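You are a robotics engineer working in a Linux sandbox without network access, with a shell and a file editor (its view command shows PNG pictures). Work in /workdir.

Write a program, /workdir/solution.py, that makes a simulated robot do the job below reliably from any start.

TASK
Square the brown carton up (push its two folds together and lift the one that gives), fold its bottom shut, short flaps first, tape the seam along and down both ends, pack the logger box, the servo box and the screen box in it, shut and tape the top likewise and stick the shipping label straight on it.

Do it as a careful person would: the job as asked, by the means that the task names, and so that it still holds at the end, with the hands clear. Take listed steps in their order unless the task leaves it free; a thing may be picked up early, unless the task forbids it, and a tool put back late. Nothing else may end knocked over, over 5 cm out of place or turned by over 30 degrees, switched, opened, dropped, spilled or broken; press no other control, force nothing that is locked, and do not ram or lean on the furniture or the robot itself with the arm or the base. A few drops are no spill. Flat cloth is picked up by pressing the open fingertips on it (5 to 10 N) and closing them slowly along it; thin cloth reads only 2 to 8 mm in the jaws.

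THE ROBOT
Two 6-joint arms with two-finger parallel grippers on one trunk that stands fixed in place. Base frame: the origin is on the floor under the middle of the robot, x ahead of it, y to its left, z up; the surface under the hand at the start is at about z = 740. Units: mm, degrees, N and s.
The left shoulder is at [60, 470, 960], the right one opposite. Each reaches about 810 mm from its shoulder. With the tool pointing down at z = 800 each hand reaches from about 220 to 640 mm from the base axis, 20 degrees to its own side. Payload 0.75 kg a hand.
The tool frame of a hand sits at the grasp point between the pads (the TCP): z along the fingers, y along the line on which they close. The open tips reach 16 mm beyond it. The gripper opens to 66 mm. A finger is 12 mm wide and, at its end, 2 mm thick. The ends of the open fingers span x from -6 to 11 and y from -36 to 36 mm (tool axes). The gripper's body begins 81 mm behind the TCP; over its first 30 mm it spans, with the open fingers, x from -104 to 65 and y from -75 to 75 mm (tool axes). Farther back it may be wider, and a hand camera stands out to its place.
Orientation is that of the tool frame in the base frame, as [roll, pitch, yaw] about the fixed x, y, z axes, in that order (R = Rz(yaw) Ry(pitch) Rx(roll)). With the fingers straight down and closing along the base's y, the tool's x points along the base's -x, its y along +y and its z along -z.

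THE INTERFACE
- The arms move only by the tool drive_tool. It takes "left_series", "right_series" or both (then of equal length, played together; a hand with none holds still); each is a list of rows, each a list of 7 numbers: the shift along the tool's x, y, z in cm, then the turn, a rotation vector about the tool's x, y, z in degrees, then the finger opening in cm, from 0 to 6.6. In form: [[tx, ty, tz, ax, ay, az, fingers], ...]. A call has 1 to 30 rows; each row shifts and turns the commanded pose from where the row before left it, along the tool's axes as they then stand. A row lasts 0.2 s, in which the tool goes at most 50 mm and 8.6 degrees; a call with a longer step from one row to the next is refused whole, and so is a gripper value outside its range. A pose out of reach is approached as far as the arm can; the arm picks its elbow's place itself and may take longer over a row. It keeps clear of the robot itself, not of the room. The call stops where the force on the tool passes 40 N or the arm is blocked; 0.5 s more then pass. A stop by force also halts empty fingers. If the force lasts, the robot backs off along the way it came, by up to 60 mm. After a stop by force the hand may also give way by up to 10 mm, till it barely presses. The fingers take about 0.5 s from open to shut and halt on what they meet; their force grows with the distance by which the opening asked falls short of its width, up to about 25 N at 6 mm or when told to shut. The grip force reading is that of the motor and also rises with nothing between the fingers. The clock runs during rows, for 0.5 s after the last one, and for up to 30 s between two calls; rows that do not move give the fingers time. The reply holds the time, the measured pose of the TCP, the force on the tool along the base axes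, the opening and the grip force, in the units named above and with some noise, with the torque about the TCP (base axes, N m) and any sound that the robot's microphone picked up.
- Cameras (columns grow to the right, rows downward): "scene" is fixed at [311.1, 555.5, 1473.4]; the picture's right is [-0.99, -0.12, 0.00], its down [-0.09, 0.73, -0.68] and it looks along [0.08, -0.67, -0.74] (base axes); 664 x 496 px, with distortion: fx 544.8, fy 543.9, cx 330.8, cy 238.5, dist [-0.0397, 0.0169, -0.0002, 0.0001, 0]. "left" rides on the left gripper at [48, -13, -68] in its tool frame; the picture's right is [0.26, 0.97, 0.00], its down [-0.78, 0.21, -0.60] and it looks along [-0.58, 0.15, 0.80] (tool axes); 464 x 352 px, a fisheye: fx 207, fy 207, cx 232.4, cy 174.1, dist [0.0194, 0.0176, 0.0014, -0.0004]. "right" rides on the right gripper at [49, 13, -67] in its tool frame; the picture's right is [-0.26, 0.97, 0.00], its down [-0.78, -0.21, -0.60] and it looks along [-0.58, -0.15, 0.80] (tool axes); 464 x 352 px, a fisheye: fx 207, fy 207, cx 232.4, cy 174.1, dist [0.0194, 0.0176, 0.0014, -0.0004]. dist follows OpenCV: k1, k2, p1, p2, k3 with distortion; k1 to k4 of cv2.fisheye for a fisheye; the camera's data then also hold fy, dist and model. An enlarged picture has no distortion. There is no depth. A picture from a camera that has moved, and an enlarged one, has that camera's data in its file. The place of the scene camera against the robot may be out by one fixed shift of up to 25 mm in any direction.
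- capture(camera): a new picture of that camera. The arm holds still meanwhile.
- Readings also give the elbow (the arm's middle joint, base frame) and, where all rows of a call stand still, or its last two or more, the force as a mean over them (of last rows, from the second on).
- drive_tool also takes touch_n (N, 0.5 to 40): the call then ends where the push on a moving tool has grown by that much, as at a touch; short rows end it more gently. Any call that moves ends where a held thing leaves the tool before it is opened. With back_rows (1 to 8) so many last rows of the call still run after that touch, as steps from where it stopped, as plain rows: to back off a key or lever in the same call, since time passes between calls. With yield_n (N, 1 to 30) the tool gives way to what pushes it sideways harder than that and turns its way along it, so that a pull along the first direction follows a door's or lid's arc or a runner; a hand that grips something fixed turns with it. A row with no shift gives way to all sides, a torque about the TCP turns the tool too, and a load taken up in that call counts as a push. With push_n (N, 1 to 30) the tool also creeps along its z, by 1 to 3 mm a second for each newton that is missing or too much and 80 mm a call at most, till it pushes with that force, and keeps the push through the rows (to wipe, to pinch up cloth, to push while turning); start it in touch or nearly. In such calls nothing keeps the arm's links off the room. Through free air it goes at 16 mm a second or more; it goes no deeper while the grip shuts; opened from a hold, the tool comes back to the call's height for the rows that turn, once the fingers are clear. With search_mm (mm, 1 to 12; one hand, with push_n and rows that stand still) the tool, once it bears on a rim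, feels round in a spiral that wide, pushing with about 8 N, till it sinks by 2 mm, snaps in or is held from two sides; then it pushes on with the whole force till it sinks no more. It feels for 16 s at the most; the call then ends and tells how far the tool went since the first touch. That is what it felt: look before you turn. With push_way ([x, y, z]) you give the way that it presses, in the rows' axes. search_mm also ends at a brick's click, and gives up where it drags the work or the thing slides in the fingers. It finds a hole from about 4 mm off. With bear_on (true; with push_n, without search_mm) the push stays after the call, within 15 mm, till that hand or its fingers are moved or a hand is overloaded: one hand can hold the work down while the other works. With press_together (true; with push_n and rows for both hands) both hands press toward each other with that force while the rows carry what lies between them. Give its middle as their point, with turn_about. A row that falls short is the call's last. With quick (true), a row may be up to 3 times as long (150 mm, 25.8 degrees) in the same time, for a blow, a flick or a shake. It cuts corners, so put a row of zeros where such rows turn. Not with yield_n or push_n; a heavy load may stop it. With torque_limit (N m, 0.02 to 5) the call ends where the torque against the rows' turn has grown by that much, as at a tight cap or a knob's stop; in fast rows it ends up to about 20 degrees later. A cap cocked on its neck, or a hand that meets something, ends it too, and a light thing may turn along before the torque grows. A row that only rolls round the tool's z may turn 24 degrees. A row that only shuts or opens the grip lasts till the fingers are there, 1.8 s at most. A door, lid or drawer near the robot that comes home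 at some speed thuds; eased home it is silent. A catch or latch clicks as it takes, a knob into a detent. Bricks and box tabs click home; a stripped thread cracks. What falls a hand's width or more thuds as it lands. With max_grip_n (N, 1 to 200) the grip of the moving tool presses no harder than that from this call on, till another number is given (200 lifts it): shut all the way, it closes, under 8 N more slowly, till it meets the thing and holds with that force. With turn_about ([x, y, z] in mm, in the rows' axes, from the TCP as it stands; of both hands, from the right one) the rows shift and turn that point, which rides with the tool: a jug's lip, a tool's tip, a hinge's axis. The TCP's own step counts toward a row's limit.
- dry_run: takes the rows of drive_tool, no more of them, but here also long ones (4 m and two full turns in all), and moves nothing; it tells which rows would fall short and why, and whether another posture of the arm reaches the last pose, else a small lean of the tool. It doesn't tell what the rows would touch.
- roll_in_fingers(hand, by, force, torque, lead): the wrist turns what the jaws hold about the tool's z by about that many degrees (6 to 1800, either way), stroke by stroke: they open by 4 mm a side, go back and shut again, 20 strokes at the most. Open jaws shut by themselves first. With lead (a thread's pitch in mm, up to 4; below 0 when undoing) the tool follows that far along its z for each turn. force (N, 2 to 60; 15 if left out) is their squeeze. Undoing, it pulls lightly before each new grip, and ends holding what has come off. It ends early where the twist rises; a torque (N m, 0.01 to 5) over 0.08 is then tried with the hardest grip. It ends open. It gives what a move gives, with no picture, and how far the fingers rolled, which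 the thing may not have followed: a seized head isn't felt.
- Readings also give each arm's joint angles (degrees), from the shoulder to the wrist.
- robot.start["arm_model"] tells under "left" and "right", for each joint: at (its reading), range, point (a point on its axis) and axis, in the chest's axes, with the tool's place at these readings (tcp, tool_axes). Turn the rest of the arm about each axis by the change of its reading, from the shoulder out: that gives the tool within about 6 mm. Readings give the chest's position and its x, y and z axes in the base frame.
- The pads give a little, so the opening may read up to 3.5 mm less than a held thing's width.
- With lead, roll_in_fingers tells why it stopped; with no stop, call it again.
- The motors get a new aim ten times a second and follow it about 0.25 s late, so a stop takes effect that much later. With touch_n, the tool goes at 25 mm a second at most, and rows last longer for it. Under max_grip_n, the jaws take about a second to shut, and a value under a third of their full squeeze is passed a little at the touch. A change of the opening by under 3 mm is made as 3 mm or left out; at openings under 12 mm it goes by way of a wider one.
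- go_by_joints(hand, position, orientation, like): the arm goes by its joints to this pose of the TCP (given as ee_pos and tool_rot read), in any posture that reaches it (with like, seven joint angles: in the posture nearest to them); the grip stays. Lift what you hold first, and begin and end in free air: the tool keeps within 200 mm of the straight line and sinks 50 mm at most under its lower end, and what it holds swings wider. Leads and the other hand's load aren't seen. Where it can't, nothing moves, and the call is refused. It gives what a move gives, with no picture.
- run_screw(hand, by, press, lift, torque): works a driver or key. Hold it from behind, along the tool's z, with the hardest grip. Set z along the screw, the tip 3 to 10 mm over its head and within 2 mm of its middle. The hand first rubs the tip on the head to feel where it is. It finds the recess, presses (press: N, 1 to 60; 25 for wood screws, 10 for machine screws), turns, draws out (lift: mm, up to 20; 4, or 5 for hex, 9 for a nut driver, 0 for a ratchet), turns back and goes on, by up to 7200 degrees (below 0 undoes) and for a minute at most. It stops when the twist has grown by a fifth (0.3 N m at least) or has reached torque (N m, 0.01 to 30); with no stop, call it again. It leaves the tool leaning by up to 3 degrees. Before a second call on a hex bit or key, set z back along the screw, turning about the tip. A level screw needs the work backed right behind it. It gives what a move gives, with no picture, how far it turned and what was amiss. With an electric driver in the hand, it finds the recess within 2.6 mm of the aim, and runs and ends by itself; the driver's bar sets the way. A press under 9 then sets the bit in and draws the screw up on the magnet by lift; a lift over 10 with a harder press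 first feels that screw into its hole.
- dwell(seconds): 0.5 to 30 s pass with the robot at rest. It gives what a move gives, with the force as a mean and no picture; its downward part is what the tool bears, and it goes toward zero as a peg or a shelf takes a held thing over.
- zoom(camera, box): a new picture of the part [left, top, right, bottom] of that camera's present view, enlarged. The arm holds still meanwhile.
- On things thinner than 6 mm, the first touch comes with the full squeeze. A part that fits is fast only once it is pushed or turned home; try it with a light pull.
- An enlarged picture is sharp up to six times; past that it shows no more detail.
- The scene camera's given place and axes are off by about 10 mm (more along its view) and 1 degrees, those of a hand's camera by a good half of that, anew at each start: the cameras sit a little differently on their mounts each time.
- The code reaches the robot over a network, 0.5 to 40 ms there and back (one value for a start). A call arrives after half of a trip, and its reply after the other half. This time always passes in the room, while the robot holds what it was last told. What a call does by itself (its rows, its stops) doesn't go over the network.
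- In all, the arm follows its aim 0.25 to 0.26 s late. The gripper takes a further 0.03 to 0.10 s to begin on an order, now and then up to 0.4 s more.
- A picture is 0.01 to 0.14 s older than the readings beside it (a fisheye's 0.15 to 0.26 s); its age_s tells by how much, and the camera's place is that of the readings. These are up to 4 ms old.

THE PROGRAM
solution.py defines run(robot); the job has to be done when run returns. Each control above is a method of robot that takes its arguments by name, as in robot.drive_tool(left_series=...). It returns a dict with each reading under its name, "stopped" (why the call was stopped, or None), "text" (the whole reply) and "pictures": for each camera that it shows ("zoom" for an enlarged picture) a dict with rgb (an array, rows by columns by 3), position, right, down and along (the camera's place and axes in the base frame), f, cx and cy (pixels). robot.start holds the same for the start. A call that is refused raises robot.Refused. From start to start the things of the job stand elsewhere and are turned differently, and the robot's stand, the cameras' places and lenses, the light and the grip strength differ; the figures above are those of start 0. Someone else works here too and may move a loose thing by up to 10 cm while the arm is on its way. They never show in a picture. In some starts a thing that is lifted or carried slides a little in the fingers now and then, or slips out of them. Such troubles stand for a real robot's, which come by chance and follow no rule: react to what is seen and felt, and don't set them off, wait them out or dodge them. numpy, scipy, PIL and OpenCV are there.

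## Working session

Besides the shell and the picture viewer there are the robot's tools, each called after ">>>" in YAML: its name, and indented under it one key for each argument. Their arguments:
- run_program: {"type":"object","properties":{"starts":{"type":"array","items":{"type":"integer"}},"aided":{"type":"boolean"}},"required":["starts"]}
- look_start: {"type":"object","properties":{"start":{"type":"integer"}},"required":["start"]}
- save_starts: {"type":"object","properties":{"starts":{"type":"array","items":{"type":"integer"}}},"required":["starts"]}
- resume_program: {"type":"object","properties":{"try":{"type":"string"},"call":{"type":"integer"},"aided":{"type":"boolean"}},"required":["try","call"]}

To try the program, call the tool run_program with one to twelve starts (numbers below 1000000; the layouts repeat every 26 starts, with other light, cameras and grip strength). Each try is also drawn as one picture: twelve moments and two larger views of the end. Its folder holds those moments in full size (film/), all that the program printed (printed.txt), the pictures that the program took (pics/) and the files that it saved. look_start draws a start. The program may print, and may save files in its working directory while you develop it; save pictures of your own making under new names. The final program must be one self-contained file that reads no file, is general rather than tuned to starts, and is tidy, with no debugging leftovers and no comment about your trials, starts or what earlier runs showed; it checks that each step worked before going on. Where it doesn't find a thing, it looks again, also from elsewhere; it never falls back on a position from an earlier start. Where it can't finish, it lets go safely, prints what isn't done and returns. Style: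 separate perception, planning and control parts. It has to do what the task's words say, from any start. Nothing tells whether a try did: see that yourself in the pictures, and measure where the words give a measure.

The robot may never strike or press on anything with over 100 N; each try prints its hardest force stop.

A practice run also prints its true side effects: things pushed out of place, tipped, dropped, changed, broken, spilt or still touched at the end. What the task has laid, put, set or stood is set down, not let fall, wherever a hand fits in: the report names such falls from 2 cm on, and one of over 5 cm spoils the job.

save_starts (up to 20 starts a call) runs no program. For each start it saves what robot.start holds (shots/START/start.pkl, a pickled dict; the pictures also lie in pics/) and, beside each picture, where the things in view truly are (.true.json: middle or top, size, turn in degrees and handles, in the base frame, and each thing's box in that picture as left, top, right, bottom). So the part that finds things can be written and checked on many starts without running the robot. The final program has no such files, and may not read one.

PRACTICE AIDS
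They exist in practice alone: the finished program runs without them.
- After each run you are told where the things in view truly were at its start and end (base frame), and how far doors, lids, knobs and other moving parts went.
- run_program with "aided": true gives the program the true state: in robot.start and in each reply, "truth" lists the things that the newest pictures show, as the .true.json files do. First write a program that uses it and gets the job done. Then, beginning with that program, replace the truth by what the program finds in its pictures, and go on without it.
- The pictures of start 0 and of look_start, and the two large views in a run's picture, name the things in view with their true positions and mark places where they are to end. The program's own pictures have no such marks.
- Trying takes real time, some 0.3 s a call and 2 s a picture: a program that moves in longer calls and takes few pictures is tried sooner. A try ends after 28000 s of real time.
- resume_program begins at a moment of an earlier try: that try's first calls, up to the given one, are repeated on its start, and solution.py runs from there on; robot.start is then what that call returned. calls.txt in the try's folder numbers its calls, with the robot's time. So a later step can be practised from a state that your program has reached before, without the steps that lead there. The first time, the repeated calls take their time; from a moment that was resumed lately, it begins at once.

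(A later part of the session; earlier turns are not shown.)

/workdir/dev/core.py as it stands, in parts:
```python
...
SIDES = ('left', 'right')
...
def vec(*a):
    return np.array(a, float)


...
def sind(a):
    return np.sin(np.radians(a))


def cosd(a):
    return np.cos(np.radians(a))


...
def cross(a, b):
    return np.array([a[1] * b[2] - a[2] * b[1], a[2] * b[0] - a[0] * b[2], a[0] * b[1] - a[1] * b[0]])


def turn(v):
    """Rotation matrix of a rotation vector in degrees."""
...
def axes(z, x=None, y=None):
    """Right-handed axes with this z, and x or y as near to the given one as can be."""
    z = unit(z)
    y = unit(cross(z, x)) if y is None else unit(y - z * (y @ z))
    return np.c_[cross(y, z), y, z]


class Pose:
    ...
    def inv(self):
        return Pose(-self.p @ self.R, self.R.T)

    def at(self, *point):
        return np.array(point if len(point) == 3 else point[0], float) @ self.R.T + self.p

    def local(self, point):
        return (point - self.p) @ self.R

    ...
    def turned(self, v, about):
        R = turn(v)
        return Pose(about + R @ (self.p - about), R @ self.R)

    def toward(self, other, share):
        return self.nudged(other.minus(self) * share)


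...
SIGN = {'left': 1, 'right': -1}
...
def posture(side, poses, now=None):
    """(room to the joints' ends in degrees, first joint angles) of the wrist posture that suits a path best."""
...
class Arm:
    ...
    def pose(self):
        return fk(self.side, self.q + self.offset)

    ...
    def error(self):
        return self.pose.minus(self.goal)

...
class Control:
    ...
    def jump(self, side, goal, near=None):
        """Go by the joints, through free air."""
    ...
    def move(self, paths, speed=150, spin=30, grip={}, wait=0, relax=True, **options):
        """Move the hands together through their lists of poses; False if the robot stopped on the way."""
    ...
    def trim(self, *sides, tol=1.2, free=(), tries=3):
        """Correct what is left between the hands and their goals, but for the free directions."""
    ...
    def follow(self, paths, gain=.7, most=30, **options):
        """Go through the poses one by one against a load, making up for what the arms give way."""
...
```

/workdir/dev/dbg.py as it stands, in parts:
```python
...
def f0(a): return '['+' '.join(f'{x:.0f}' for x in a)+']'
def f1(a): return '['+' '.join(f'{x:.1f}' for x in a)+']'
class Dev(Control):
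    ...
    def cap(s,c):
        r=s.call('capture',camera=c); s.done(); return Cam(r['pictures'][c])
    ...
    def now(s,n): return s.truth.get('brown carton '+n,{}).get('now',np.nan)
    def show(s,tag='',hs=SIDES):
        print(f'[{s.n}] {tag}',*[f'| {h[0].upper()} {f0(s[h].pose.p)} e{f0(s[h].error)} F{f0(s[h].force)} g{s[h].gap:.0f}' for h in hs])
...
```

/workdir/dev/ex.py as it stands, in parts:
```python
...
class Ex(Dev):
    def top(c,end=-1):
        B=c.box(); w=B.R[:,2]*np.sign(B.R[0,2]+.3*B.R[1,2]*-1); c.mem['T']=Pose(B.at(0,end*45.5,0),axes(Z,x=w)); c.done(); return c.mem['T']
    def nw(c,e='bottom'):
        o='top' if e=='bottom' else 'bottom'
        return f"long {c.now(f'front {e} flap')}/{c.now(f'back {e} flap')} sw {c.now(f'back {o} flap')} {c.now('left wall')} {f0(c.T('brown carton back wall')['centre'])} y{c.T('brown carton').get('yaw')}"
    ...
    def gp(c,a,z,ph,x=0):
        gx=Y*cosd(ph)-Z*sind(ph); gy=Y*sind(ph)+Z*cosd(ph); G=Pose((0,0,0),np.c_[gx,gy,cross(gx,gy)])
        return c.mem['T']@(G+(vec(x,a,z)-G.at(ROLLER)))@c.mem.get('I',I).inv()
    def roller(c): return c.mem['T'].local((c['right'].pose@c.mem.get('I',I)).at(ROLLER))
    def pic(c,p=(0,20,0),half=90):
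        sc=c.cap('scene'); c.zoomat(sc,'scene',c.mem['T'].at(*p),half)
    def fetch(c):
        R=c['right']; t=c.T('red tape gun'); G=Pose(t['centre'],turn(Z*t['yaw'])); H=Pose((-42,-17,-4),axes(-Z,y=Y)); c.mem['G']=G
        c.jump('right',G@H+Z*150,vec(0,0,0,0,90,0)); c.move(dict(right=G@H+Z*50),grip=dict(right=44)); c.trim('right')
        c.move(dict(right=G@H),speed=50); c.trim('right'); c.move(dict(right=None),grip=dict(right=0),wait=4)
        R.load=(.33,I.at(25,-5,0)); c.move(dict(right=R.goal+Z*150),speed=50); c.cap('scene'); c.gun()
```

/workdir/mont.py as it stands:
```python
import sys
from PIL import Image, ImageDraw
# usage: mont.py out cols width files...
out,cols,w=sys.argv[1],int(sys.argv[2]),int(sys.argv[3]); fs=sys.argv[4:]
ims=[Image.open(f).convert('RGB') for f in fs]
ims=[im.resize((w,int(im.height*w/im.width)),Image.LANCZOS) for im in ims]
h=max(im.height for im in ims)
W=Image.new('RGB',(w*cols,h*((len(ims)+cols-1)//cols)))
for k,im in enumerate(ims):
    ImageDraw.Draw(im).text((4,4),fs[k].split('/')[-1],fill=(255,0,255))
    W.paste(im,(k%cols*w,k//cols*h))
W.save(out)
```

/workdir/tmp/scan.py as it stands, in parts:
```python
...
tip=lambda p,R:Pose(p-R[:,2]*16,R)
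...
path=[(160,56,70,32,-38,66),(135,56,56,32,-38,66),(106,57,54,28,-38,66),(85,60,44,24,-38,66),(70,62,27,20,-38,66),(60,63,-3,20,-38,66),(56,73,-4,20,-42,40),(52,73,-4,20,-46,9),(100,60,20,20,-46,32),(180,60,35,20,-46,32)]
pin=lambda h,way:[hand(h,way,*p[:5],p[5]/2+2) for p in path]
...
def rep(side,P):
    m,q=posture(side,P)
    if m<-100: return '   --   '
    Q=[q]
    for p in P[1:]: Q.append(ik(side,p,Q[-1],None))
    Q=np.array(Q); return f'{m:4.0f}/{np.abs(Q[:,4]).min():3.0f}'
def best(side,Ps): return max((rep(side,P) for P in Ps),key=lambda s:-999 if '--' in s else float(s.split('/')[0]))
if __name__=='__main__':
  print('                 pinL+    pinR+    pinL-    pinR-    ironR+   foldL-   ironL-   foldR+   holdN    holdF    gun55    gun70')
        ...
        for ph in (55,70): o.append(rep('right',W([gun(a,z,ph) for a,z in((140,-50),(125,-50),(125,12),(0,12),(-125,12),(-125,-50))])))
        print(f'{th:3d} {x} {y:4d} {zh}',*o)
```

View /workdir/tmp/m.png

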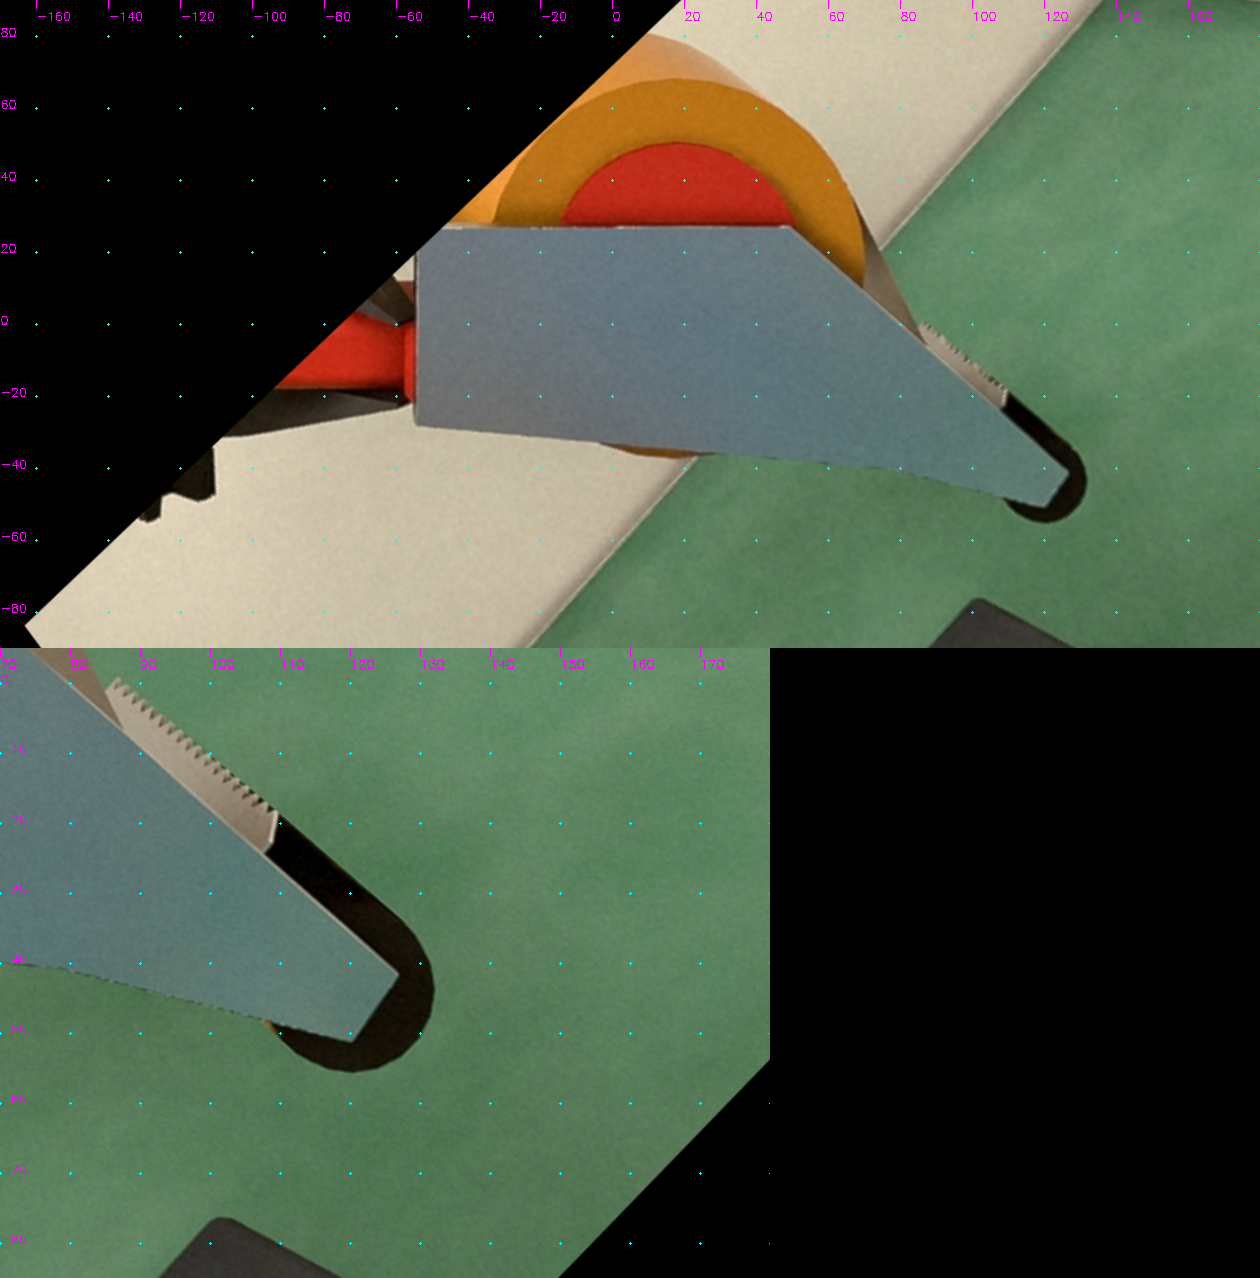

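```bash
cd /workdir
cat > tmp/s7.py <<'E'
import sys; sys.path[:0]=['dev','tmp']
from scan import *
def mkI(pv,flip):
    I=Pose((-42,18,23),np.c_[(-cosd(37.5),0,sind(37.5)),Y,(-sind(37.5),0,-cosd(37.5))])
    I=I.turned(Y*(pv-37.5),0*Z)
    return I.turned(Z*180,0*Z) if flip else I
def gun(I,a,z,ph):
    gx=Y*cosd(ph)-Z*sind(ph); gy=Y*sind(ph)+Z*cosd(ph); G=Pose((0,0,0),np.c_[gx,gy,cross(gx,gy)])
    G=G+(vec(0,a,z)-G.at(142,-51,0)); return G@I.inv()
def clamp(h,z,tau=10): return tip(vec(0,SIGN[h]*113.5,z),axes(-SIGN[h]*Y*cosd(tau)-Z*sind(tau),x=-Z))
def hold(x,a,z,e=26,gap=66):
    Rm=axes(X*cosd(e)-Z*sind(e),x=Y); return Pose(vec(x,a,z+2)-Rm@vec(0,-(gap/2+2),16),Rm)
if __name__=='__main__':
 print(mkI(59,0).R.round(2))
 print('                 clampL   clampR   hold0    holdF  | far  top45 near40 (37) | far top near (59)')
 for th in (15,30,45,60):
  for x,y in ((300,-80),(300,-140),(300,-200),(360,-80),(360,-140),(360,-200),(420,-200)):
    for zh in (906,832):
      T=Pose((x,y,zh),turn(-th*Z)); W=lambda P:[T@p for p in P]
      o=[rep(h,W([clamp(h,-25)+SIGN[h]*Y*25+Z*80,clamp(h,-25)])) for h in SIDES]+[rep('left',W([hold(30,a,z) for z in (70,0)])) for a in (0,60)]
      for I in (mkI(37.5,0),mkI(59,1)):
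        o.append('|')
        for P in (((140,-45,76),(125,12,76)),((125,12,45),(0,12,45),(-125,12,45)),((-125,12,40),(-125,-70,40))): o.append(rep('right',W([gun(I,*p) for p in P])))
      print(f'{th:3d} {x} {y:4d} {zh}',*o)
E
python tmp/s7.py
```

```text
[[-0.52  0.   -0.86]
 [ 0.    1.    0.  ]
 [ 0.86  0.   -0.52]]
                 clampL   clampR   hold0    holdF  | far  top45 near40 (37) | far top near (59)
 15 300  -80 906   32/ 70   17/ 66   28/ 58   38/ 53 |    --      12/ 94   12/101 |    --       6/ 72    4/ 87
 15 300  -80 832   20/ 72   14/ 80   21/ 56   29/ 52 |    --      22/ 88   22/ 90 |    --      16/ 65   15/ 76
 15 300 -140 906   27/ 65   15/ 76   13/ 64   27/ 57 |    --       5/ 97    5/107 |   10/102   -5/ 76    7/ 96
 15 300 -140 832   16/ 67   15/ 80    7/ 61   20/ 55 |   15/105   16/ 91   16/ 95 |   27/ 90    7/ 69   18/ 82
 15 300 -200 906   22/ 59   17/ 80    --       8/ 64 |    7/111   -2/102   -2/112 |   17/ 98  -13/ 83    7/102
 15 300 -200 832   12/ 61   18/ 80    --       6/ 60 |   16/103   11/ 96   11/ 99 |   30/ 87    0/ 74   21/ 88
 15 360  -80 906   26/ 72   28/ 67   25/ 53   35/ 48 |    --      10/100   10/104 |    --       5/ 78    5/ 88
 15 360  -80 832   15/ 72   22/ 75   18/ 51   27/ 47 |    --      19/ 95   19/ 95 |    --      15/ 71   14/ 78
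 15 360 -140 906   21/ 67   27/ 75    --      24/ 53 |    --       4/103    4/110 |    --      -3/ 82    5/ 95
 15 360 -140 832   11/ 68   22/ 78    2/ 58   17/ 50 |    --      14/ 97   14/ 99 |   -5/102    8/ 74   16/ 84
 15 360 -200 906   15/ 62   21/ 80    --       --    |    --      -2/108   -2/114 |   -6/108  -10/ 87   10/101
 15 360 -200 832    5/ 63   23/ 80    --      -1/ 58 |    6/113    9/101    9/103 |   21/ 95    2/ 79   22/ 89
 15 420 -200 906    5/ 64   22/ 79    --       --    |    --      -5/114   -4/118 |    --     -10/ 92    8/102
 15 420 -200 832   -5/ 65   23/ 79    --       --    |    --       6/107    6/109 |    --       1/ 84   18/ 92
 30 300  -80 906   21/ 81    8/ 53   34/ 42   41/ 37 |    --      25/ 79   23/ 91 |    --      19/ 57   16/ 76
 30 300  -80 832   11/ 80   -2/ 90   26/ 41   32/ 37 |   14/ 96   34/ 74   25/ 79 |   24/ 86   28/ 50   13/ 65
 30 300 -140 906   16/ 77    1/ 56   22/ 46   31/ 39 |   18/101   12/ 84   10/100 |   22/ 93    3/ 63   -4/ 94
 30 300 -140 832    6/ 77   -1/ 99   16/ 43   24/ 38 |   27/ 93   24/ 79   23/ 85 |   36/ 81   12/ 55    8/ 77
 30 300 -200 906    8/ 73    1/ 80    --      19/ 44 |   18/101    2/ 91    1/107 |   26/ 90  -12/ 70    6/103
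 30 300 -200 832   -3/ 73    1/ 82    --      12/ 41 |   26/ 93   16/ 84   16/ 90 |   38/ 79    1/ 62   19/ 84
 30 360  -80 906   13/ 85   16/ 56   31/ 36   37/ 31 |    --      24/ 85   23/ 92 |    --      19/ 63   18/ 75
 30 360  -80 832    3/ 84   10/ 80   23/ 35   29/ 31 |    --      33/ 80   32/ 82 |    --      29/ 56   24/ 65
 30 360 -140 906    5/ 81   11/ 63   18/ 42   27/ 34 |    --      14/ 89   13/ 99 |    --       6/ 68    4/ 87
 30 360 -140 832   -5/ 81    7/ 84   12/ 39   20/ 33 |   -5/106   25/ 84   24/ 87 |   23/ 91   17/ 60   15/ 74
 30 360 -200 906    --      11/ 74    --      13/ 42 |    0/111    6/ 95    5/106 |   15/ 99   -4/ 74    5/ 96
 30 360 -200 832    --      11/ 81    --       7/ 38 |   18/102   18/ 89   18/ 93 |   30/ 87    8/ 66   17/ 81
 30 420 -200 906    --      22/ 72    --       --    |    --       7/100    7/106 |    --       0/ 78    2/ 92
 30 420 -200 832    --      20/ 78    --       --    |    --      17/ 94   17/ 96 |    --      11/ 71   14/ 81
 45 300  -80 906    5/ 96   14/ 63   38/ 25   42/ 20 |   26/ 89   32/ 63   15/ 71 |   -3/ 88   35/ 42   14/ 32
 45 300  -80 832   -5/ 95   10/ 82   30/ 25   33/ 20 |   26/ 80   21/ 60    8/ 66 |   31/ 75   21/ 33    2/ 25
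 45 300 -140 906    --       3/ 62   28/ 28   33/ 22 |   31/ 88   23/ 70   14/ 95 |   33/ 83   32/ 48   10/ 89
 45 300 -140 832    --       1/ 92   21/ 27   25/ 22 |   35/ 81   19/ 65    6/ 77 |   41/ 72   18/ 40   -1/ 75
 45 300 -200 906    --       --      13/ 35   21/ 26 |   29/ 90    3/ 78   -1/109 |   34/ 82    0/ 56   -9/118
 45 300 -200 832    --       --       7/ 31   15/ 24 |   37/ 83   16/ 73   11/ 85 |   46/ 71   -9/ 48    3/ 93
 45 360  -80 906    --      16/ 56   35/ 19   38/ 13 |    --      40/ 69   24/ 75 |    --      39/ 48   19/ 48
 45 360  -80 832    --      10/ 80   27/ 19   29/ 14 |    --      30/ 65   19/ 69 |    --      26/ 40   10/ 43
 45 360 -140 906    --       6/ 53   24/ 23   28/ 17 |    --      27/ 75   23/ 89 |    --      25/ 53   17/ 75
 45 360 -140 832    --      -5/ 93   17/ 21   21/ 16 |   22/ 89   28/ 70   18/ 77 |   29/ 81   24/ 45    7/ 63
 45 360 -200 906    --      -1/ 48    --      15/ 25 |   21/ 98   13/ 82   10/100 |   25/ 90    6/ 60   -5/ 95
 45 360 -200 832    --      -4/109   -0/ 30    9/ 20 |   30/ 90   24/ 76   21/ 84 |   38/ 79   12/ 52    7/ 77
 45 420 -200 906    --       9/ 58    --       --    |    --      18/ 85   17/ 96 |    --      10/ 64    8/ 84
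 45 420 -200 832    --       2/ 87    --       --    |    9/102   28/ 80   27/ 84 |   24/ 89   21/ 56   18/ 71
 60 300  -80 906    --      27/ 75   18/  9   41/  4 |   38/ 74   30/ 28   -2/ 13 |   38/ 76   33/ 27   21/ 36
 60 300  -80 832    --      23/ 78   31/ 10   32/  7 |   35/ 66   17/ 20    3/ 12 |   38/ 64    1/ 11   12/ 35
 60 300 -140 906    --      18/ 78   30/ 10   30/  4 |   44/ 75   26/ 53    6/ 34 |   43/ 74   17/ 33   15/ 55
 60 300 -140 832    --      18/ 80   23/ 10   18/  4 |   42/ 68   12/ 45    --    |   46/ 62  -15/ 18    3/ 45
 60 300 -200 906    --       8/ 82   17/ 18   20/ 13 |   40/ 79    4/ 63  -20/132 |   43/ 74  -32/ 41   -3/107
 60 300 -200 832    --       8/ 80   11/ 13   14/  7 |   47/ 72   11/ 59    --    |   53/ 63  -36/ 31   -3/ 90
 60 360  -80 906    --      28/ 67   36/  3    4/  5 |   11/ 84   33/ 45   16/ 38 |    --      39/ 29   20/ 13
 60 360  -80 832    --      22/ 75   28/  4   28/  6 |   24/ 75   22/ 41    9/ 38 |   26/ 74   15/ 17   11/ 15
 60 360 -140 906    --      16/ 68   26/  7   26/  6 |   33/ 83   30/ 59   11/ 62 |   33/ 82   34/ 37   14/ 21
 60 360 -140 832    --      14/ 80    4/  5   19/  4 |   31/ 75   17/ 56    2/ 61 |   36/ 70   20/ 26    2/  9
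 60 360 -200 906    --       5/ 68    0/ 22   12/ 19 |   34/ 85   25/ 67   11/ 95 |   36/ 81   32/ 45   11/ 80
 60 360 -200 832    --       3/ 87    5/ 13    7/ 10 |   37/ 78   17/ 63    3/ 76 |   43/ 69   17/ 37   -3/ 69
 60 420 -200 906    --       8/ 57    --       --    |   12/ 94   33/ 70   19/ 84 |    --      35/ 49   15/ 64
 60 420 -200 832    --       0/ 89    --       --    |   24/ 86   25/ 66   13/ 73 |   30/ 78   22/ 41    4/ 53
```

```bash
cd /workdir && cat >> dev/ex.py <<'E'
    def clamp(c,T,gap,tau=12,z=-25): return {h:T@tip(vec(0,SIGN[h]*(113.5+gap+6*sind(tau)),z),axes(-SIGN[h]*Y*cosd(tau)-Z*sind(tau),x=-Z)) for h in SIDES}
    def steer(c,T,end,tau=14):
        clamp=lambda T,g:c.clamp(T,g,tau); P=[T+Z*20]+[(T.toward(end,k/6))+Z*20 for k in range(1,7)]
        for h in SIDES:
            m,q=posture(h,[clamp(p,0)[h] for p in [T]+P]); print(h,m,q); c.jump(h,clamp(T,25)[h]+Z*120,q)
        c.move(clamp(T,12),grip=dict(left=66,right=66)); c.trim(*SIDES); c.move(clamp(T,0),speed=30)
        for p in [T]+P:
            for h in SIDES: c[h].push=(-SIGN[h]*p.R[:,1]*10,16*Z)
            c.move(clamp(p,0),speed=100,relax=False)
        c.move(clamp(end,0),speed=50); c.show('down')
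        for h in SIDES: c[h].push=(0*Z,16*Z)
        c.move(clamp(end,0),speed=50); c.move(clamp(end,14),speed=80); c.move({h:c[h].goal+Z*140 for h in SIDES})
E
cat > solution.py <<'E'
import sys; sys.path.insert(0,'/workdir/dev')
from ex import *
def run(robot):
    c=Ex(robot,0); L,R=c['left'],c['right']; T=c.mem['T']
    L.push=(0*Z,Z); L.fix[:]=0; L.goal=L.pose; c.move(dict(left=L.goal+Z*70),speed=60); c.move(dict(left=L.goal+vec(0,150,60)))
    T=c.top()
    c.steer(T,Pose((308,-105,T.p[2]),turn(-41*Z))); T=c.top()
    P=[c.hold(42,-30,120),c.hold(42,-30,0)]
    c.fetch()
    c.jump('left',P[0]+Z*40,posture('left',P)[1])
    c.move(dict(left=[c.hold(42,-30,80),c.hold(42,-30,66)])); c.trim('left')
    for z in (50,30,15,0):
        L.push=(-Z*np.interp(z,[0,45],[9,5]),vec(0,-43,0)); c.move(dict(left=c.hold(42,-30,z)),speed=50,relax=False); print(z,c.nw(),f0(L.force),f1(L.error))
    T=c.top()
    P=[R.goal+Z*120,R.goal+vec(40,60,200),c.gp(60,140,20,110),c.gp(140,70,40,50),c.gp(145,20,70)]; print(posture('right',P,R.q))
    c.move(dict(right=P),speed=120); c.trim('right'); c.cap('scene'); c.gun(); c.show()
    c.move(dict(right=c.gp(140,-45,76)),speed=60); c.trim('right'); c.pic((0,113,0),70); c.gun(); print(c.nw(),f1(c.roller()))
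    for a in (132,128,125,122,119):
        c.move(dict(right=c.gp(a,-45,76)),speed=30,relax=False); print(a,c.nw(),f1(c.roller()),f0(R.force))
    c.pic((0,113,0),70); c.gun()
E

```

```text
(no output)
```

>>> resume_program:
  try: "049_start0"
  call: 145
  aided: true

```text
start 0: the program ran to its end; ended at 250 s after 60 calls; force stops 0; side effects: parcel gun is still touched; parcel back bottom is still touched; parcel front bottom is still touched; picture: runs/062_start0/film.png
truly, at the start (base frame, mm): brown carton middle [324.0, -44.0, 742.0], turned -94.0 degrees; logger box middle [542.0, 143.0, 760.0], turned -27.0 degrees; brown carton inside top [284.0, -41.0, 818.0], turned -94.0 degrees; servo box middle [605.0, -196.0, 757.0], turned 141.0 degrees; screen box middle [520.0, -31.0, 755.0], turned 75.0 degrees; shipping label middle [539.0, -321.0, 815.0], turned -87.0 degrees; brown carton back top flap middle [396.0, -200.0, 751.0], turned to 0.0 degrees (shut 90.0, open 0.0); brown carton back wall middle [312.0, -194.0, 751.0], turned to 178.0 degrees (shut 90.0, open 0.0); brown carton back bottom flap middle [229.0, -187.0, 751.0], turned to 0.0 degrees (shut 90.0, open 0.0); brown carton front top flap middle [407.0, -51.0, 742.0], turned to 0.0 degrees (shut 90.0, open 0.0); label feeder middle [565.0, -320.0, 777.0], turned -87.0 degrees; brown carton left top flap middle [406.0, -15.0, 748.0], turned to 0.0 degrees (shut 90.0, open 0.0); brown carton left wall middle [327.0, -9.0, 748.0], turned to 2.0 degrees (shut 90.0, open 0.0); brown carton front bottom flap middle [240.0, -38.0, 742.0], turned to 0.0 degrees (shut 90.0, open 0.0); brown carton left bottom flap middle [247.0, -3.0, 748.0], turned to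 0.0 degrees (shut 90.0, open 0.0); red tape gun middle [458.0, -501.0, 769.0], turned 3.0 degrees
truly, at the end (base frame, mm): brown carton middle [260.0, -61.0, 861.0], turned -131.0 degrees; logger box middle [542.0, 143.0, 760.0], turned -27.0 degrees; servo box middle [605.0, -196.0, 757.0], turned 141.0 degrees; screen box middle [520.0, -31.0, 755.0], turned 75.0 degrees; shipping label middle [539.0, -321.0, 815.0], turned -87.0 degrees; brown carton back bottom flap middle [356.0, -145.0, 934.0], turned to 44.2 degrees (shut 90.0, open 0.0); red tape gun middle [406.0, -5.0, 1013.0], turned 49.0 degrees; brown carton right bottom flap middle [270.0, -167.0, 905.0], turned to 86.5 degrees (shut 90.0, open 0.0); brown carton front bottom flap middle [281.0, -79.0, 934.0], turned to 45.2 degrees (shut 90.0, open 0.0); brown carton left bottom flap middle [367.0, -56.0, 905.0], turned to 86.6 degrees (shut 90.0, open 0.0); brown carton back wall middle [376.0, -162.0, 861.0], turned to 90.2 degrees (shut 90.0, open 0.0); brown carton left wall middle [392.0, -27.0, 861.0], turned to 89.8 degrees (shut 90.0, open 0.0); brown carton front top flap middle [261.0, -61.0, 778.0], turned to 1.2 degrees (shut 90.0, open 0.0); brown carton left top flap middle [391.0, -28.0, 781.0], turned to 1.3 degrees (shut 90.0, open 0.0); label feeder middle [565.0, -320.0, 777.0], turned -87.0 degrees
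truly, parts that move: brown carton back top flap turns from 90 (shut) to 0 (open) degrees: 0 at the start, -1.3 to 7.6 on the way, 7.6 at the end; brown carton back wall turns from 90 (shut) to 0 (open) degrees: 178 at the start, 88.9 to 178 on the way, 90.2 at the end; brown carton back bottom flap turns from 90 (shut) to 0 (open) degrees: 0 at the start, 0 to 86.5 on the way, 44.2 at the end; brown carton front top flap turns from 90 (shut) to 0 (open) degrees: 0 at the start, 0 to 6.4 on the way, 1.2 at the end; brown carton left top flap turns from 90 (shut) to 0 (open) degrees: 0 at the start, 0 to 1.3 on the way, 1.3 at the end; brown carton left wall turns from 90 (shut) to 0 (open) degrees: 2 at the start, 2 to 91.1 on the way, 89.8 at the end; brown carton front bottom flap turns from 90 (shut) to 0 (open) degrees: 0 at the start, 0 to 84.4 on the way, 45.2 at the end; brown carton left bottom flap turns from 90 (shut) to 0 (open) degrees: 0 at the start, 0 to 89.5 on the way, 86.6 at the end
resumed; match 0.06 call 153
     box [317 -4 861] u[0.02, -1.0, -0.0] v[-0.0, 0.0, -1.0] th90 bot(f,r,b,l) 43 86 42 86 top - -1 -0 1 res 1.0
left 9.807722957195788 [ 30.9  23.8 133.3 -65.3 -65.   21.4]
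right 9.772161562272801 [ 28.3  24.3 132.1 -70.2 -66.4  22.9]
[169] down | L [393 -7 886] e[-1 -1 0 0 0 -0] F[-1 11 -1] g66 | R [222 -204 886] e[-0 -1 1 0 -0 0] F[-6 -9 8] g66
     box [310 -104 861] u[-0.66, -0.75, -0.0] v[0.0, -0.0, -1.0] th90 bot(f,r,b,l) 42 86 41 86 top 6 -1 - 1 res 1.1
     gun  c[458 -500 890] y4.0 t38 in hand: c[-43 18 23] h[32 0 -34]
50 long 42.2/46.0 sw 3.7 89.9 [372 -158 861] y-131.0 [0 -6 10] [2.1 -0.8 1.1 -0.2 -0.6 0.2]
30 long 43.4/45.4 sw 4.8 89.9 [373 -159 861] y-131.0 [-1 -4 21] [3.2 -2.0 21.4 -1.5 -1.7 -0.2]
15 long 44.1/44.8 sw 5.9 89.9 [374 -160 861] y-131.0 [-2 6 27] [3.8 -2.8 36.9 -2.4 -2.6 -0.3]
0 long 44.9/44.1 sw 7.2 89.8 [376 -162 861] y-131.0 [-2 2 34] [5.3 -4.1 51.9 -3.3 -3.6 -0.4]
     box [318 -111 861] u[-0.66, -0.75, -0.0] v[-0.0, 0.0, -1.0] th90 bot(f,r,b,l) 45 86 44 86 top - -1 7 - res 1.0
(np.float64(13.102446492814387), array([ -8. ,   0.3,  94.5,   0. ,  85.2, -11. ]))
     gun  c[411 0 1080] y50.0 t90 in hand: c[-40 20 23] h[33 2 -34]
[201]  | L [327 -159 999] e[5 -4 52 -3 -4 -1] F[-2 4 34] g60 | R [384 -23 1116] e[-1 -0 1 0 0 0] F[-10 -6 -11] g22
     gun  c[420 8 1013] y50.0 t90 in hand: c[-41 20 23] h[33 2 -34]
long 45.2/44.2 sw 7.6 89.8 [376 -162 861] y-131.0 [-0.9 140.7 -44.9]
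132 long 45.2/44.2 sw 7.6 89.8 [376 -162 861] y-131.0 [-1.0 133.8 -45.7] [27 20 -0]
128 long 45.2/44.2 sw 7.6 89.8 [376 -162 861] y-131.0 [-1.8 129.7 -46.0] [26 20 0]
125 long 45.2/44.2 sw 7.6 89.8 [376 -162 861] y-131.0 [-1.8 126.8 -46.1] [23 18 0]
122 long 45.2/44.2 sw 7.6 89.8 [376 -162 861] y-131.0 [-1.2 123.5 -45.7] [24 19 0]
119 long 45.2/44.2 sw 7.6 89.8 [376 -162 861] y-131.0 [-1.4 122.9 -45.6] [24 17 -0]
     gun  c[406 -5 1013] y49.0 t90 in hand: c[-40 20 23] h[34 2 -34]
```

```bash
cd /workdir
sed -n '170,195p' runs/062_start0/calls.txt | tr '\n' ';'
cat >> dev/ex.py <<'E'
    def iron(c,way,psi,e,s,a,lift=0):
        Rm=axes(X*cosd(e)-Z*sind(e),x=Y)
        p=Y*a+way*X*(76.75-75*sind(psi)+1.75*cosd(psi))+Z*(75*cosd(psi)+1.75*sind(psi)+lift)
        return c.mem['T']@Pose(p-Rm@vec(0,-(35+.4*s),16-s),Rm)
    def shut(c,a,e='bottom',rest=45):
        L=c['left']
        P=[c.iron(1,30,37,14,a,25),c.iron(1,30,37,14,a,5)]; c.move(dict(left=P)); c.trim('left')
        far=c.iron(1,58,37,14,a); T=c.mem['T']
        x0=T.local(far.at(0,-35,16))[0]
        def tp(x,z,e): return c.hold(x,a,z,e)
        steps=[(c.iron(1,40,37,14,a),4),(c.iron(1,49,37,14,a),4),(far,5),(tp(x0+6,28,35),7),(tp(x0+10,19,32),8),(tp(x0+11,9,28),9),(tp(x0+11,0,24.7),10)]
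        for p,f in steps:
            L.push=(-Z*f,vec(0,-43,0)); c.follow(dict(left=[p]),speed=50,most=8); print(f0(T.local(L.pose.at(0,-35,16))),c.nw(e),f0(L.force),f1(L.error),f0(L.fix[:3]))
E
cat > solution.py <<'E'
import sys; sys.path.insert(0,'/workdir/dev')
from ex import *
def run(robot):
    c=Ex(robot,0); L,R=c['left'],c['right']; T=c.mem['T']
    c.shut(-30)
    T=c.top()
    if c.now('front bottom flap')<80: return
    P=[R.goal+Z*120,R.goal+vec(40,60,200),c.gp(60,140,20,110),c.gp(140,70,40,50),c.gp(145,20,70)]; print(posture('right',P,R.q))
    c.move(dict(right=P),speed=120); c.trim('right'); c.cap('scene'); c.gun(); c.show()
    c.move(dict(right=c.gp(140,-45,76)),speed=60); c.trim('right'); c.pic((0,113,0),70); c.gun(); print(c.nw(),f1(c.roller()))
    for a in (132,128,125,122):
        c.move(dict(right=c.gp(a,-45,76)),speed=30,relax=False); print(a,c.nw(),f1(c.roller()),f0(R.force))
    c.pic((0,113,0),70); c.gun()
    for z in (-35,-20):
        c.move(dict(right=c.gp(122,z,76)),speed=30,relax=False); print(z,c.nw(),f1(c.roller()),f0(R.force))
    c.pic((0,113,0),70); c.gun()
E
```

```text
170 206.3 s drive_tool;171 208.4 s drive_tool;172 209.5 s drive_tool;173 210.6 s drive_tool;174 211.7 s drive_tool;175 213.8 s drive_tool;176 217.7 s drive_tool;177 217.7 s capture;178 221.2 s go_by_joints;179 223.1 s drive_tool;180 224.2 s drive_tool;181 225.3 s drive_tool;182 226.4 s drive_tool;183 227.3 s drive_tool;184 228.2 s drive_tool;185 229.1 s drive_tool;186 230.0 s drive_tool;187 230.0 s capture;188 236.8 s drive_tool;189 238.7 s drive_tool;190 239.8 s drive_tool;191 240.9 s drive_tool;192 242.0 s drive_tool;193 242.0 s capture;194 244.1 s drive_tool;195 245.2 s drive_tool;
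```

>>> resume_program:
  try: "062_start0"
  call: 178
  aided: true

```text
start 0: the program ran to its end; ended at 254 s after 34 calls; force stops 0; side effects: parcel is still touched; parcel back bottom is still touched; parcel gun is still touched; parcel front bottom is still touched; picture: runs/063_start0/film.png
truly, at the start (base frame, mm): brown carton middle [324.0, -44.0, 742.0], turned -94.0 degrees; logger box middle [542.0, 143.0, 760.0], turned -27.0 degrees; brown carton inside top [284.0, -41.0, 818.0], turned -94.0 degrees; servo box middle [605.0, -196.0, 757.0], turned 141.0 degrees; screen box middle [520.0, -31.0, 755.0], turned 75.0 degrees; shipping label middle [539.0, -321.0, 815.0], turned -87.0 degrees; brown carton back top flap middle [396.0, -200.0, 751.0], turned to 0.0 degrees (shut 90.0, open 0.0); brown carton back wall middle [312.0, -194.0, 751.0], turned to 178.0 degrees (shut 90.0, open 0.0); brown carton back bottom flap middle [229.0, -187.0, 751.0], turned to 0.0 degrees (shut 90.0, open 0.0); brown carton front top flap middle [407.0, -51.0, 742.0], turned to 0.0 degrees (shut 90.0, open 0.0); label feeder middle [565.0, -320.0, 777.0], turned -87.0 degrees; brown carton left top flap middle [406.0, -15.0, 748.0], turned to 0.0 degrees (shut 90.0, open 0.0); brown carton left wall middle [327.0, -9.0, 748.0], turned to 2.0 degrees (shut 90.0, open 0.0); brown carton front bottom flap middle [240.0, -38.0, 742.0], turned to 0.0 degrees (shut 90.0, open 0.0); brown carton left bottom flap middle [247.0, -3.0, 748.0], turned to 0.0 degrees (shut 90.0, open 0.0); red tape gun middle [458.0, -501.0, 769.0], turned 3.0 degrees
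truly, at the end (base frame, mm): brown carton middle [241.0, -43.0, 858.0], turned -128.0 degrees; logger box middle [542.0, 143.0, 760.0], turned -27.0 degrees; brown carton inside top [301.0, -90.0, 899.0], turned -128.0 degrees; servo box middle [605.0, -196.0, 757.0], turned 141.0 degrees; screen box middle [520.0, -31.0, 755.0], turned 75.0 degrees; shipping label middle [539.0, -321.0, 815.0], turned -87.0 degrees; brown carton back bottom flap middle [331.0, -114.0, 908.0], turned to 87.7 degrees (shut 90.0, open 0.0); red tape gun middle [386.0, 19.0, 1036.0], turned 52.0 degrees; brown carton back wall middle [362.0, -138.0, 861.0], turned to 90.3 degrees (shut 90.0, open 0.0); brown carton front bottom flap middle [270.0, -66.0, 907.0], turned to 86.1 degrees (shut 90.0, open 0.0); brown carton left bottom flap middle [346.0, -32.0, 902.0], turned to 89.5 degrees (shut 90.0, open 0.0); brown carton back top flap middle [364.0, -140.0, 778.0], turned to -0.2 degrees (shut 90.0, open 0.0); brown carton left wall middle [370.0, -3.0, 860.0], turned to 89.7 degrees (shut 90.0, open 0.0); brown carton right top flap middle [234.0, -181.0, 780.0], turned to -1.4 degrees (shut 90.0, open 0.0); brown carton front top flap middle [252.0, -52.0, 776.0], turned to 18.0 degrees (shut 90.0, open 0.0); brown carton left top flap middle [371.0, -4.0, 780.0], turned to 1.3 degrees (shut 90.0, open 0.0)
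truly, parts that move: brown carton back top flap turns from 90 (shut) to 0 (open) degrees: 0 at the start, -1.3 to 0.3 on the way, -0.2 at the end; brown carton back wall turns from 90 (shut) to 0 (open) degrees: 178 at the start, 88.9 to 178 on the way, 90.3 at the end; brown carton back bottom flap turns from 90 (shut) to 0 (open) degrees: 0 at the start, 0 to 87.7 on the way, 87.7 at the end; brown carton front top flap turns from 90 (shut) to 0 (open) degrees: 0 at the start, 0 to 18 on the way, 18 at the end; brown carton left top flap turns from 90 (shut) to 0 (open) degrees: 0 at the start, 0 to 1.3 on the way, 1.3 at the end; brown carton left wall turns from 90 (shut) to 0 (open) degrees: 2 at the start, 2 to 91.1 on the way, 89.7 at the end; brown carton front bottom flap turns from 90 (shut) to 0 (open) degrees: 0 at the start, 0 to 86.1 on the way, 86.1 at the end; brown carton left bottom flap turns from 90 (shut) to 0 (open) degrees: 0 at the start, 0 to 89.5 on the way, 89.5 at the end
resumed; match 0.08 call 186
[43 -29 46] long 41.6/49.0 sw 0.3 89.9 [367 -154 862] y-131.0 [6 -24 3] [0.0 0.9 -8.6 0.8 0.5 -0.1] [-1 -1 -0]
[36 -29 44] long 41.6/52.8 sw 0.3 89.9 [365 -153 864] y-131.0 [6 -24 1] [0.8 0.1 -3.0 0.6 0.5 -0.2] [-2 -1 2]
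[29 -29 39] long 41.6/57.4 sw 0.3 89.9 [363 -151 865] y-131.0 [5 -21 3] [1.0 0.3 1.7 0.5 0.2 0.2] [-3 -1 1]
[36 -29 35] long 47.2/58.4 sw 0.3 89.9 [363 -151 862] y-131.0 [2 -8 13] [1.1 -0.2 5.2 0.2 -0.0 0.0] [-3 -1 -3]
[40 -27 20] long 67.2/72.7 sw 0.3 89.8 [361 -143 872] y-130.0 [3 -9 11] [3.9 1.4 -0.9 0.0 0.5 0.6] [-6 -2 -2]
[43 -24 11] long 77.6/80.8 sw 0.3 89.8 [361 -138 869] y-128.0 [7 -18 8] [7.6 2.3 -0.3 -0.0 0.7 1.3] [-8 -4 -2]
[46 -23 2] long 85.4/87.1 sw 0.3 89.9 [362 -139 861] y-128.0 [6 -10 13] [9.7 0.8 -0.2 0.1 0.3 1.5] [-8 -4 -2]
     box [302 -91 860] u[-0.62, -0.79, -0.0] v[0.02, -0.01, -1.0] th90 bot(f,r,b,l) 85 90 87 90 top - -1 0 - res 1.1
(np.float64(12.736063455504292), array([ -8. ,   0.3,  94.5,   0. ,  85.2, -11. ]))
     gun  c[391 23 1080] y52.0 t90 in hand: c[-41 20 23] h[33 1 -34]
[204]  | L [329 -152 947] e[9 1 -0 0 -0 1] F[3 -5 12] g64 | R [364 -0 1116] e[0 -1 2 0 -0 0] F[-11 -8 -12] g22
     gun  c[397 33 1012] y52.0 t90 in hand: c[-41 20 23] h[33 1 -33]
long 86.0/87.7 sw -0.2 89.7 [362 -138 861] y-128.0 [-0.1 139.9 -44.5]
132 long 86.0/87.7 sw -0.2 89.7 [362 -138 861] y-128.0 [-0.8 132.9 -43.9] [25 22 1]
128 long 86.0/87.7 sw -0.2 89.7 [362 -138 861] y-128.0 [-0.8 128.7 -44.1] [24 21 1]
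125 long 86.0/87.7 sw -0.2 89.7 [362 -138 861] y-128.0 [-1.4 125.8 -44.5] [25 21 -0]
122 long 86.0/87.7 sw -0.2 89.7 [362 -138 861] y-128.0 [-1.1 123.2 -43.9] [23 21 -0]
     gun  c[385 19 1013] y52.0 t90 in hand: c[-40 19 23] h[34 1 -34]
-35 long 86.0/87.7 sw -0.2 89.7 [362 -138 861] y-128.0 [-0.8 123.1 -34.1] [-20 -16 -10]
-20 long 86.1/87.7 sw -0.2 89.7 [362 -138 861] y-128.0 [0.1 123.0 -21.0] [-17 -13 -10]
     gun  c[386 19 1036] y52.0 t90 in hand: c[-40 20 23] h[34 2 -34]
```

```bash
cd /workdir && python mont.py tmp/m.png 3 520 runs/063_start0/pics/*zoom.png && cat > tmp/s8.py <<'E'
import sys; sys.path[:0]=['dev','tmp']
from scan import pin,rep,best,tip
from s7 import *
def iron(way,frm,psi,e,s,a,sx):
    Rm=axes(-frm*X*cosd(e)-Z*sind(e),x=sx*Y); low=np.sign(-Rm[2,1])
    p=Y*a+way*X*(76.75-75*sind(psi)+1.75*cosd(psi))+Z*(75*cosd(psi)+1.75*sind(psi))
    return Pose(p-Rm@vec(0,low*(35+.4*s),16-s),Rm)
I=mkI(37.5,0)
print('                 pinL+    pinR+    pinL-    pinR-    ironR+   ironR-   ironL0   ironL-30 far      top      near')
for th in (30,35,40,45,50):
  for x,y in ((305,-70),(305,-105),(330,-105),(330,-140)):
    for zh in (906,832):
      T=Pose((x,y,zh),turn(-th*Z)); W=lambda P:[T@p for p in P]
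      o=[rep(h,W(pin(h,w))) for w in (1,-1) for h in SIDES]
      o+=[rep('right',W([iron(1,1,p,25,15,-10,s) for p in (30,60,90)])) for s in (1,-1)]
      o+=[rep('left',W([iron(-1,-1,p,25,30,a,1) for p in (0,30,60,90)])) for a in (10,-30)]
      for P in (((140,-45,76),(125,12,76)),((125,12,45),(0,12,45),(-125,12,45)),((-125,12,40),(-125,-70,40))): o.append(rep('right',W([gun(I,*p) for p in P])))
      print(f'{th:3d} {x} {y:4d} {zh}',*o)
E
python tmp/s8.py
```

```text
                 pinL+    pinR+    pinL-    pinR-    ironR+   ironR-   ironL0   ironL-30 far      top      near
 30 305  -70 906   37/ 13   36/ 43   -0/108   38/ 47   18/ 96   20/ 96   36/ 40   31/ 44    --      27/ 79   25/ 89
 30 305  -70 832   27/  3   29/ 35    3/ 99   29/ 39   24/ 91   25/ 91   28/ 41   24/ 43    --      35/ 74   26/ 78
 30 305 -105 906   31/ 17   31/ 40    --      34/ 53   18/ 97   18/ 97   30/ 42   25/ 46    --      19/ 81   18/ 95
 30 305 -105 832   25/  7   23/ 32    --      25/ 44   24/ 91   25/ 91   23/ 41   17/ 44   20/ 95   30/ 76   25/ 82
 30 330 -105 906   27/ 19   32/ 35    --      32/ 55   15/ 99   15/ 99   29/ 39   23/ 43    --      20/ 84   19/ 95
 30 330 -105 832   22/ 10   25/ 28    --      28/ 47   21/ 94   22/ 94   22/ 39   16/ 42    7/101   30/ 79   29/ 83
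 30 330 -140 906   19/ 24   27/ 32    --      32/ 58   13/100   14/100   22/ 42   14/ 47    --      13/ 87   12/ 99
 30 330 -140 832   15/ 14   20/ 23    --      25/ 49   20/ 94   21/ 94   15/ 40    8/ 44   21/ 98   24/ 81   24/ 86
 35 305  -70 906   35/ 14   36/ 50    --      36/ 39   19/ 91   24/ 91   38/ 35   33/ 38    --      33/ 74   25/ 84
 35 305  -70 832   29/  5   30/ 42    --      28/ 32   26/ 86   27/ 86   29/ 36   25/ 38   14/ 92   30/ 69   20/ 74
 35 305 -105 906   28/ 18   33/ 48    --      32/ 45   22/ 92   23/ 92   32/ 36   27/ 40    3/ 99   24/ 77   21/ 92
 35 305 -105 832   23/  9   24/ 40    --      23/ 36   28/ 87   29/ 87   24/ 36   20/ 39   23/ 90   29/ 72   19/ 78
 35 330 -105 906   25/ 21   34/ 43    --      35/ 48   19/ 95   20/ 95   31/ 34   26/ 38    --      24/ 79   22/ 91
 35 330 -105 832   20/ 12   26/ 35    --      26/ 40   25/ 90   26/ 90   23/ 34   19/ 36   16/ 95   33/ 74   24/ 79
 35 330 -140 906   15/ 26   28/ 40    --      32/ 53   18/ 96   18/ 96   24/ 36   18/ 41    8/102   16/ 82   15/ 97
 35 330 -140 832   12/ 17   21/ 32    --      23/ 45   24/ 91   25/ 91   17/ 34   11/ 38   23/ 93   27/ 77   25/ 83
 40 305  -70 906   33/ 18   30/ 57    --      34/ 32   18/ 87   29/ 87   39/ 29   35/ 33    --      36/ 68   20/ 78
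 40 305  -70 832   27/ 10   32/ 49    --      28/ 24   28/ 82   29/ 82   30/ 31   27/ 34   19/ 87   26/ 64   14/ 70
 40 305 -105 906   26/ 21   31/ 55    --      30/ 36   22/ 88   27/ 88   33/ 30   29/ 34   25/ 94   29/ 72   19/ 88
 40 305 -105 832   21/ 12   26/ 47    --      23/ 28   31/ 83   32/ 83   25/ 31   21/ 34   26/ 85   24/ 67   13/ 75
 40 330 -105 906   22/ 24   35/ 51    --      33/ 40   21/ 91   25/ 91   32/ 28   28/ 32    --      29/ 74   23/ 87
 40 330 -105 832   18/ 16   27/ 43    --      26/ 32   28/ 86   29/ 86   24/ 29   20/ 31   20/ 90   28/ 69   18/ 76
 40 330 -140 906    3/ 29   30/ 49    --      30/ 46   22/ 92   23/ 92   26/ 30   20/ 35   21/ 97   20/ 77   18/ 94
 40 330 -140 832    9/ 20   22/ 40    --      21/ 37   28/ 87   29/ 87   18/ 29   14/ 32   26/ 89   28/ 72   18/ 80
 45 305  -70 906   30/ 22   33/ 62    --      30/ 24   18/ 82   34/ 82   40/ 24   37/ 27    6/ 90   33/ 63   16/ 68
 45 305  -70 832   25/ 15   34/ 54    --      27/ 15   28/ 78   31/ 78   31/ 27   28/ 29   23/ 82   22/ 59    9/ 65
 45 305 -105 906   23/ 25   33/ 59    --      29/ 28   22/ 84   32/ 84   34/ 25   31/ 28   30/ 89   32/ 66   14/ 81
 45 305 -105 832   19/ 17   28/ 51    --      22/ 19   32/ 79   34/ 79   26/ 26   23/ 29   29/ 81   20/ 62    7/ 71
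 45 330 -105 906   15/ 28   30/ 57    --      32/ 32   20/ 86   29/ 86   33/ 22   30/ 26   12/ 93   35/ 69   18/ 81
 45 330 -105 832   15/ 20   29/ 49    --      25/ 24   30/ 82   31/ 82   25/ 24   22/ 26   24/ 85   24/ 64   12/ 72
 45 330 -140 906    --      30/ 54    --      28/ 38   24/ 88   27/ 88   27/ 24   23/ 28   27/ 92   25/ 72   18/ 91
 45 330 -140 832    1/ 25   23/ 46    --      21/ 29   32/ 83   33/ 83   19/ 24   16/ 27   29/ 85   23/ 68   12/ 77
 50 305  -70 906   24/ 26   37/ 66    --      14/ 18   18/ 78   39/ 78   40/ 18   38/ 22   27/ 84   31/ 57   13/ 54
 50 305  -70 832   22/ 20   38/ 58    --      27/  7   29/ 74   33/ 74   31/ 23   29/ 25   27/ 76   20/ 53    6/ 54
 50 305 -105 906   -2/ 29   37/ 64    --      17/ 21   21/ 80   36/ 80   35/ 19   32/ 23   34/ 84   30/ 61   11/ 70
 50 305 -105 832   15/ 22   31/ 55    --      21/ 10   32/ 76   36/ 76   27/ 21   24/ 24   32/ 76   17/ 57    3/ 65
 50 330 -105 906    --      34/ 62    --      28/ 25   20/ 82   34/ 82   34/ 17   31/ 20   28/ 88   32/ 63   14/ 72
 50 330 -105 832    --      32/ 53    --      24/ 15   30/ 78   33/ 78   25/ 19   23/ 21   27/ 80   20/ 60    7/ 66
 50 330 -140 906    --      33/ 59    --      27/ 29   23/ 84   31/ 84   28/ 18   25/ 22   31/ 88   31/ 67   13/ 87
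 50 330 -140 832    --      26/ 50    --      19/ 20   33/ 79   35/ 79   20/ 18   17/ 21   32/ 80   19/ 63    6/ 73
```

View /workdir/tmp/m.png

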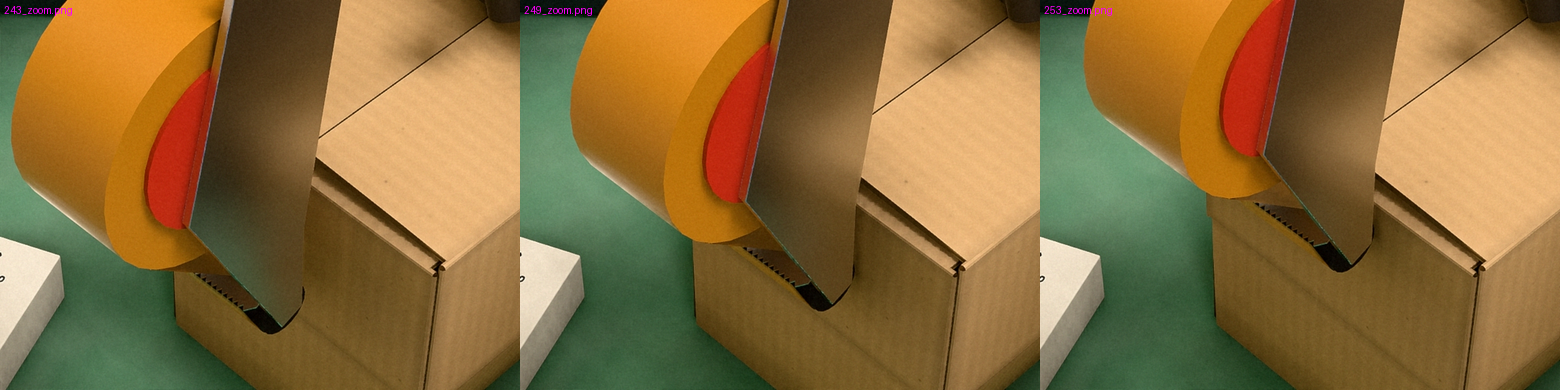

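```bash
cd /workdir && tail -7 runs/063_start0/calls.txt | tr '\n' ';' && cat > solution.py <<'E'
import sys; sys.path.insert(0,'/workdir/dev')
from ex import *
def run(robot):
    c=Ex(robot,0); L,R=c['left'],c['right']; T=c.mem['T']
    st=lambda t:print(t,c.nw(),f1(c.roller()),f0(R.force),f0(L.force),f1(L.error[:3]))
    for a in (119,116,113,110):
        c.move(dict(right=c.gp(a,-45,76)),speed=30,relax=False); st(a)
        if 'rip' in c.reply['text']: break
    c.pic((0,113,0),70); c.gun()
    for z in (-35,-20):
        c.move(dict(right=c.gp(a,z,76)),speed=30,relax=False); st(z)
    c.pic((0,113,0),70); c.gun()
E
```

```text
206 252.1 s drive_tool;207 252.1 s capture;208 252.2 s zoom;209 253.3 s drive_tool;210 254.4 s drive_tool;211 254.4 s capture;212 254.4 s zoom;
```

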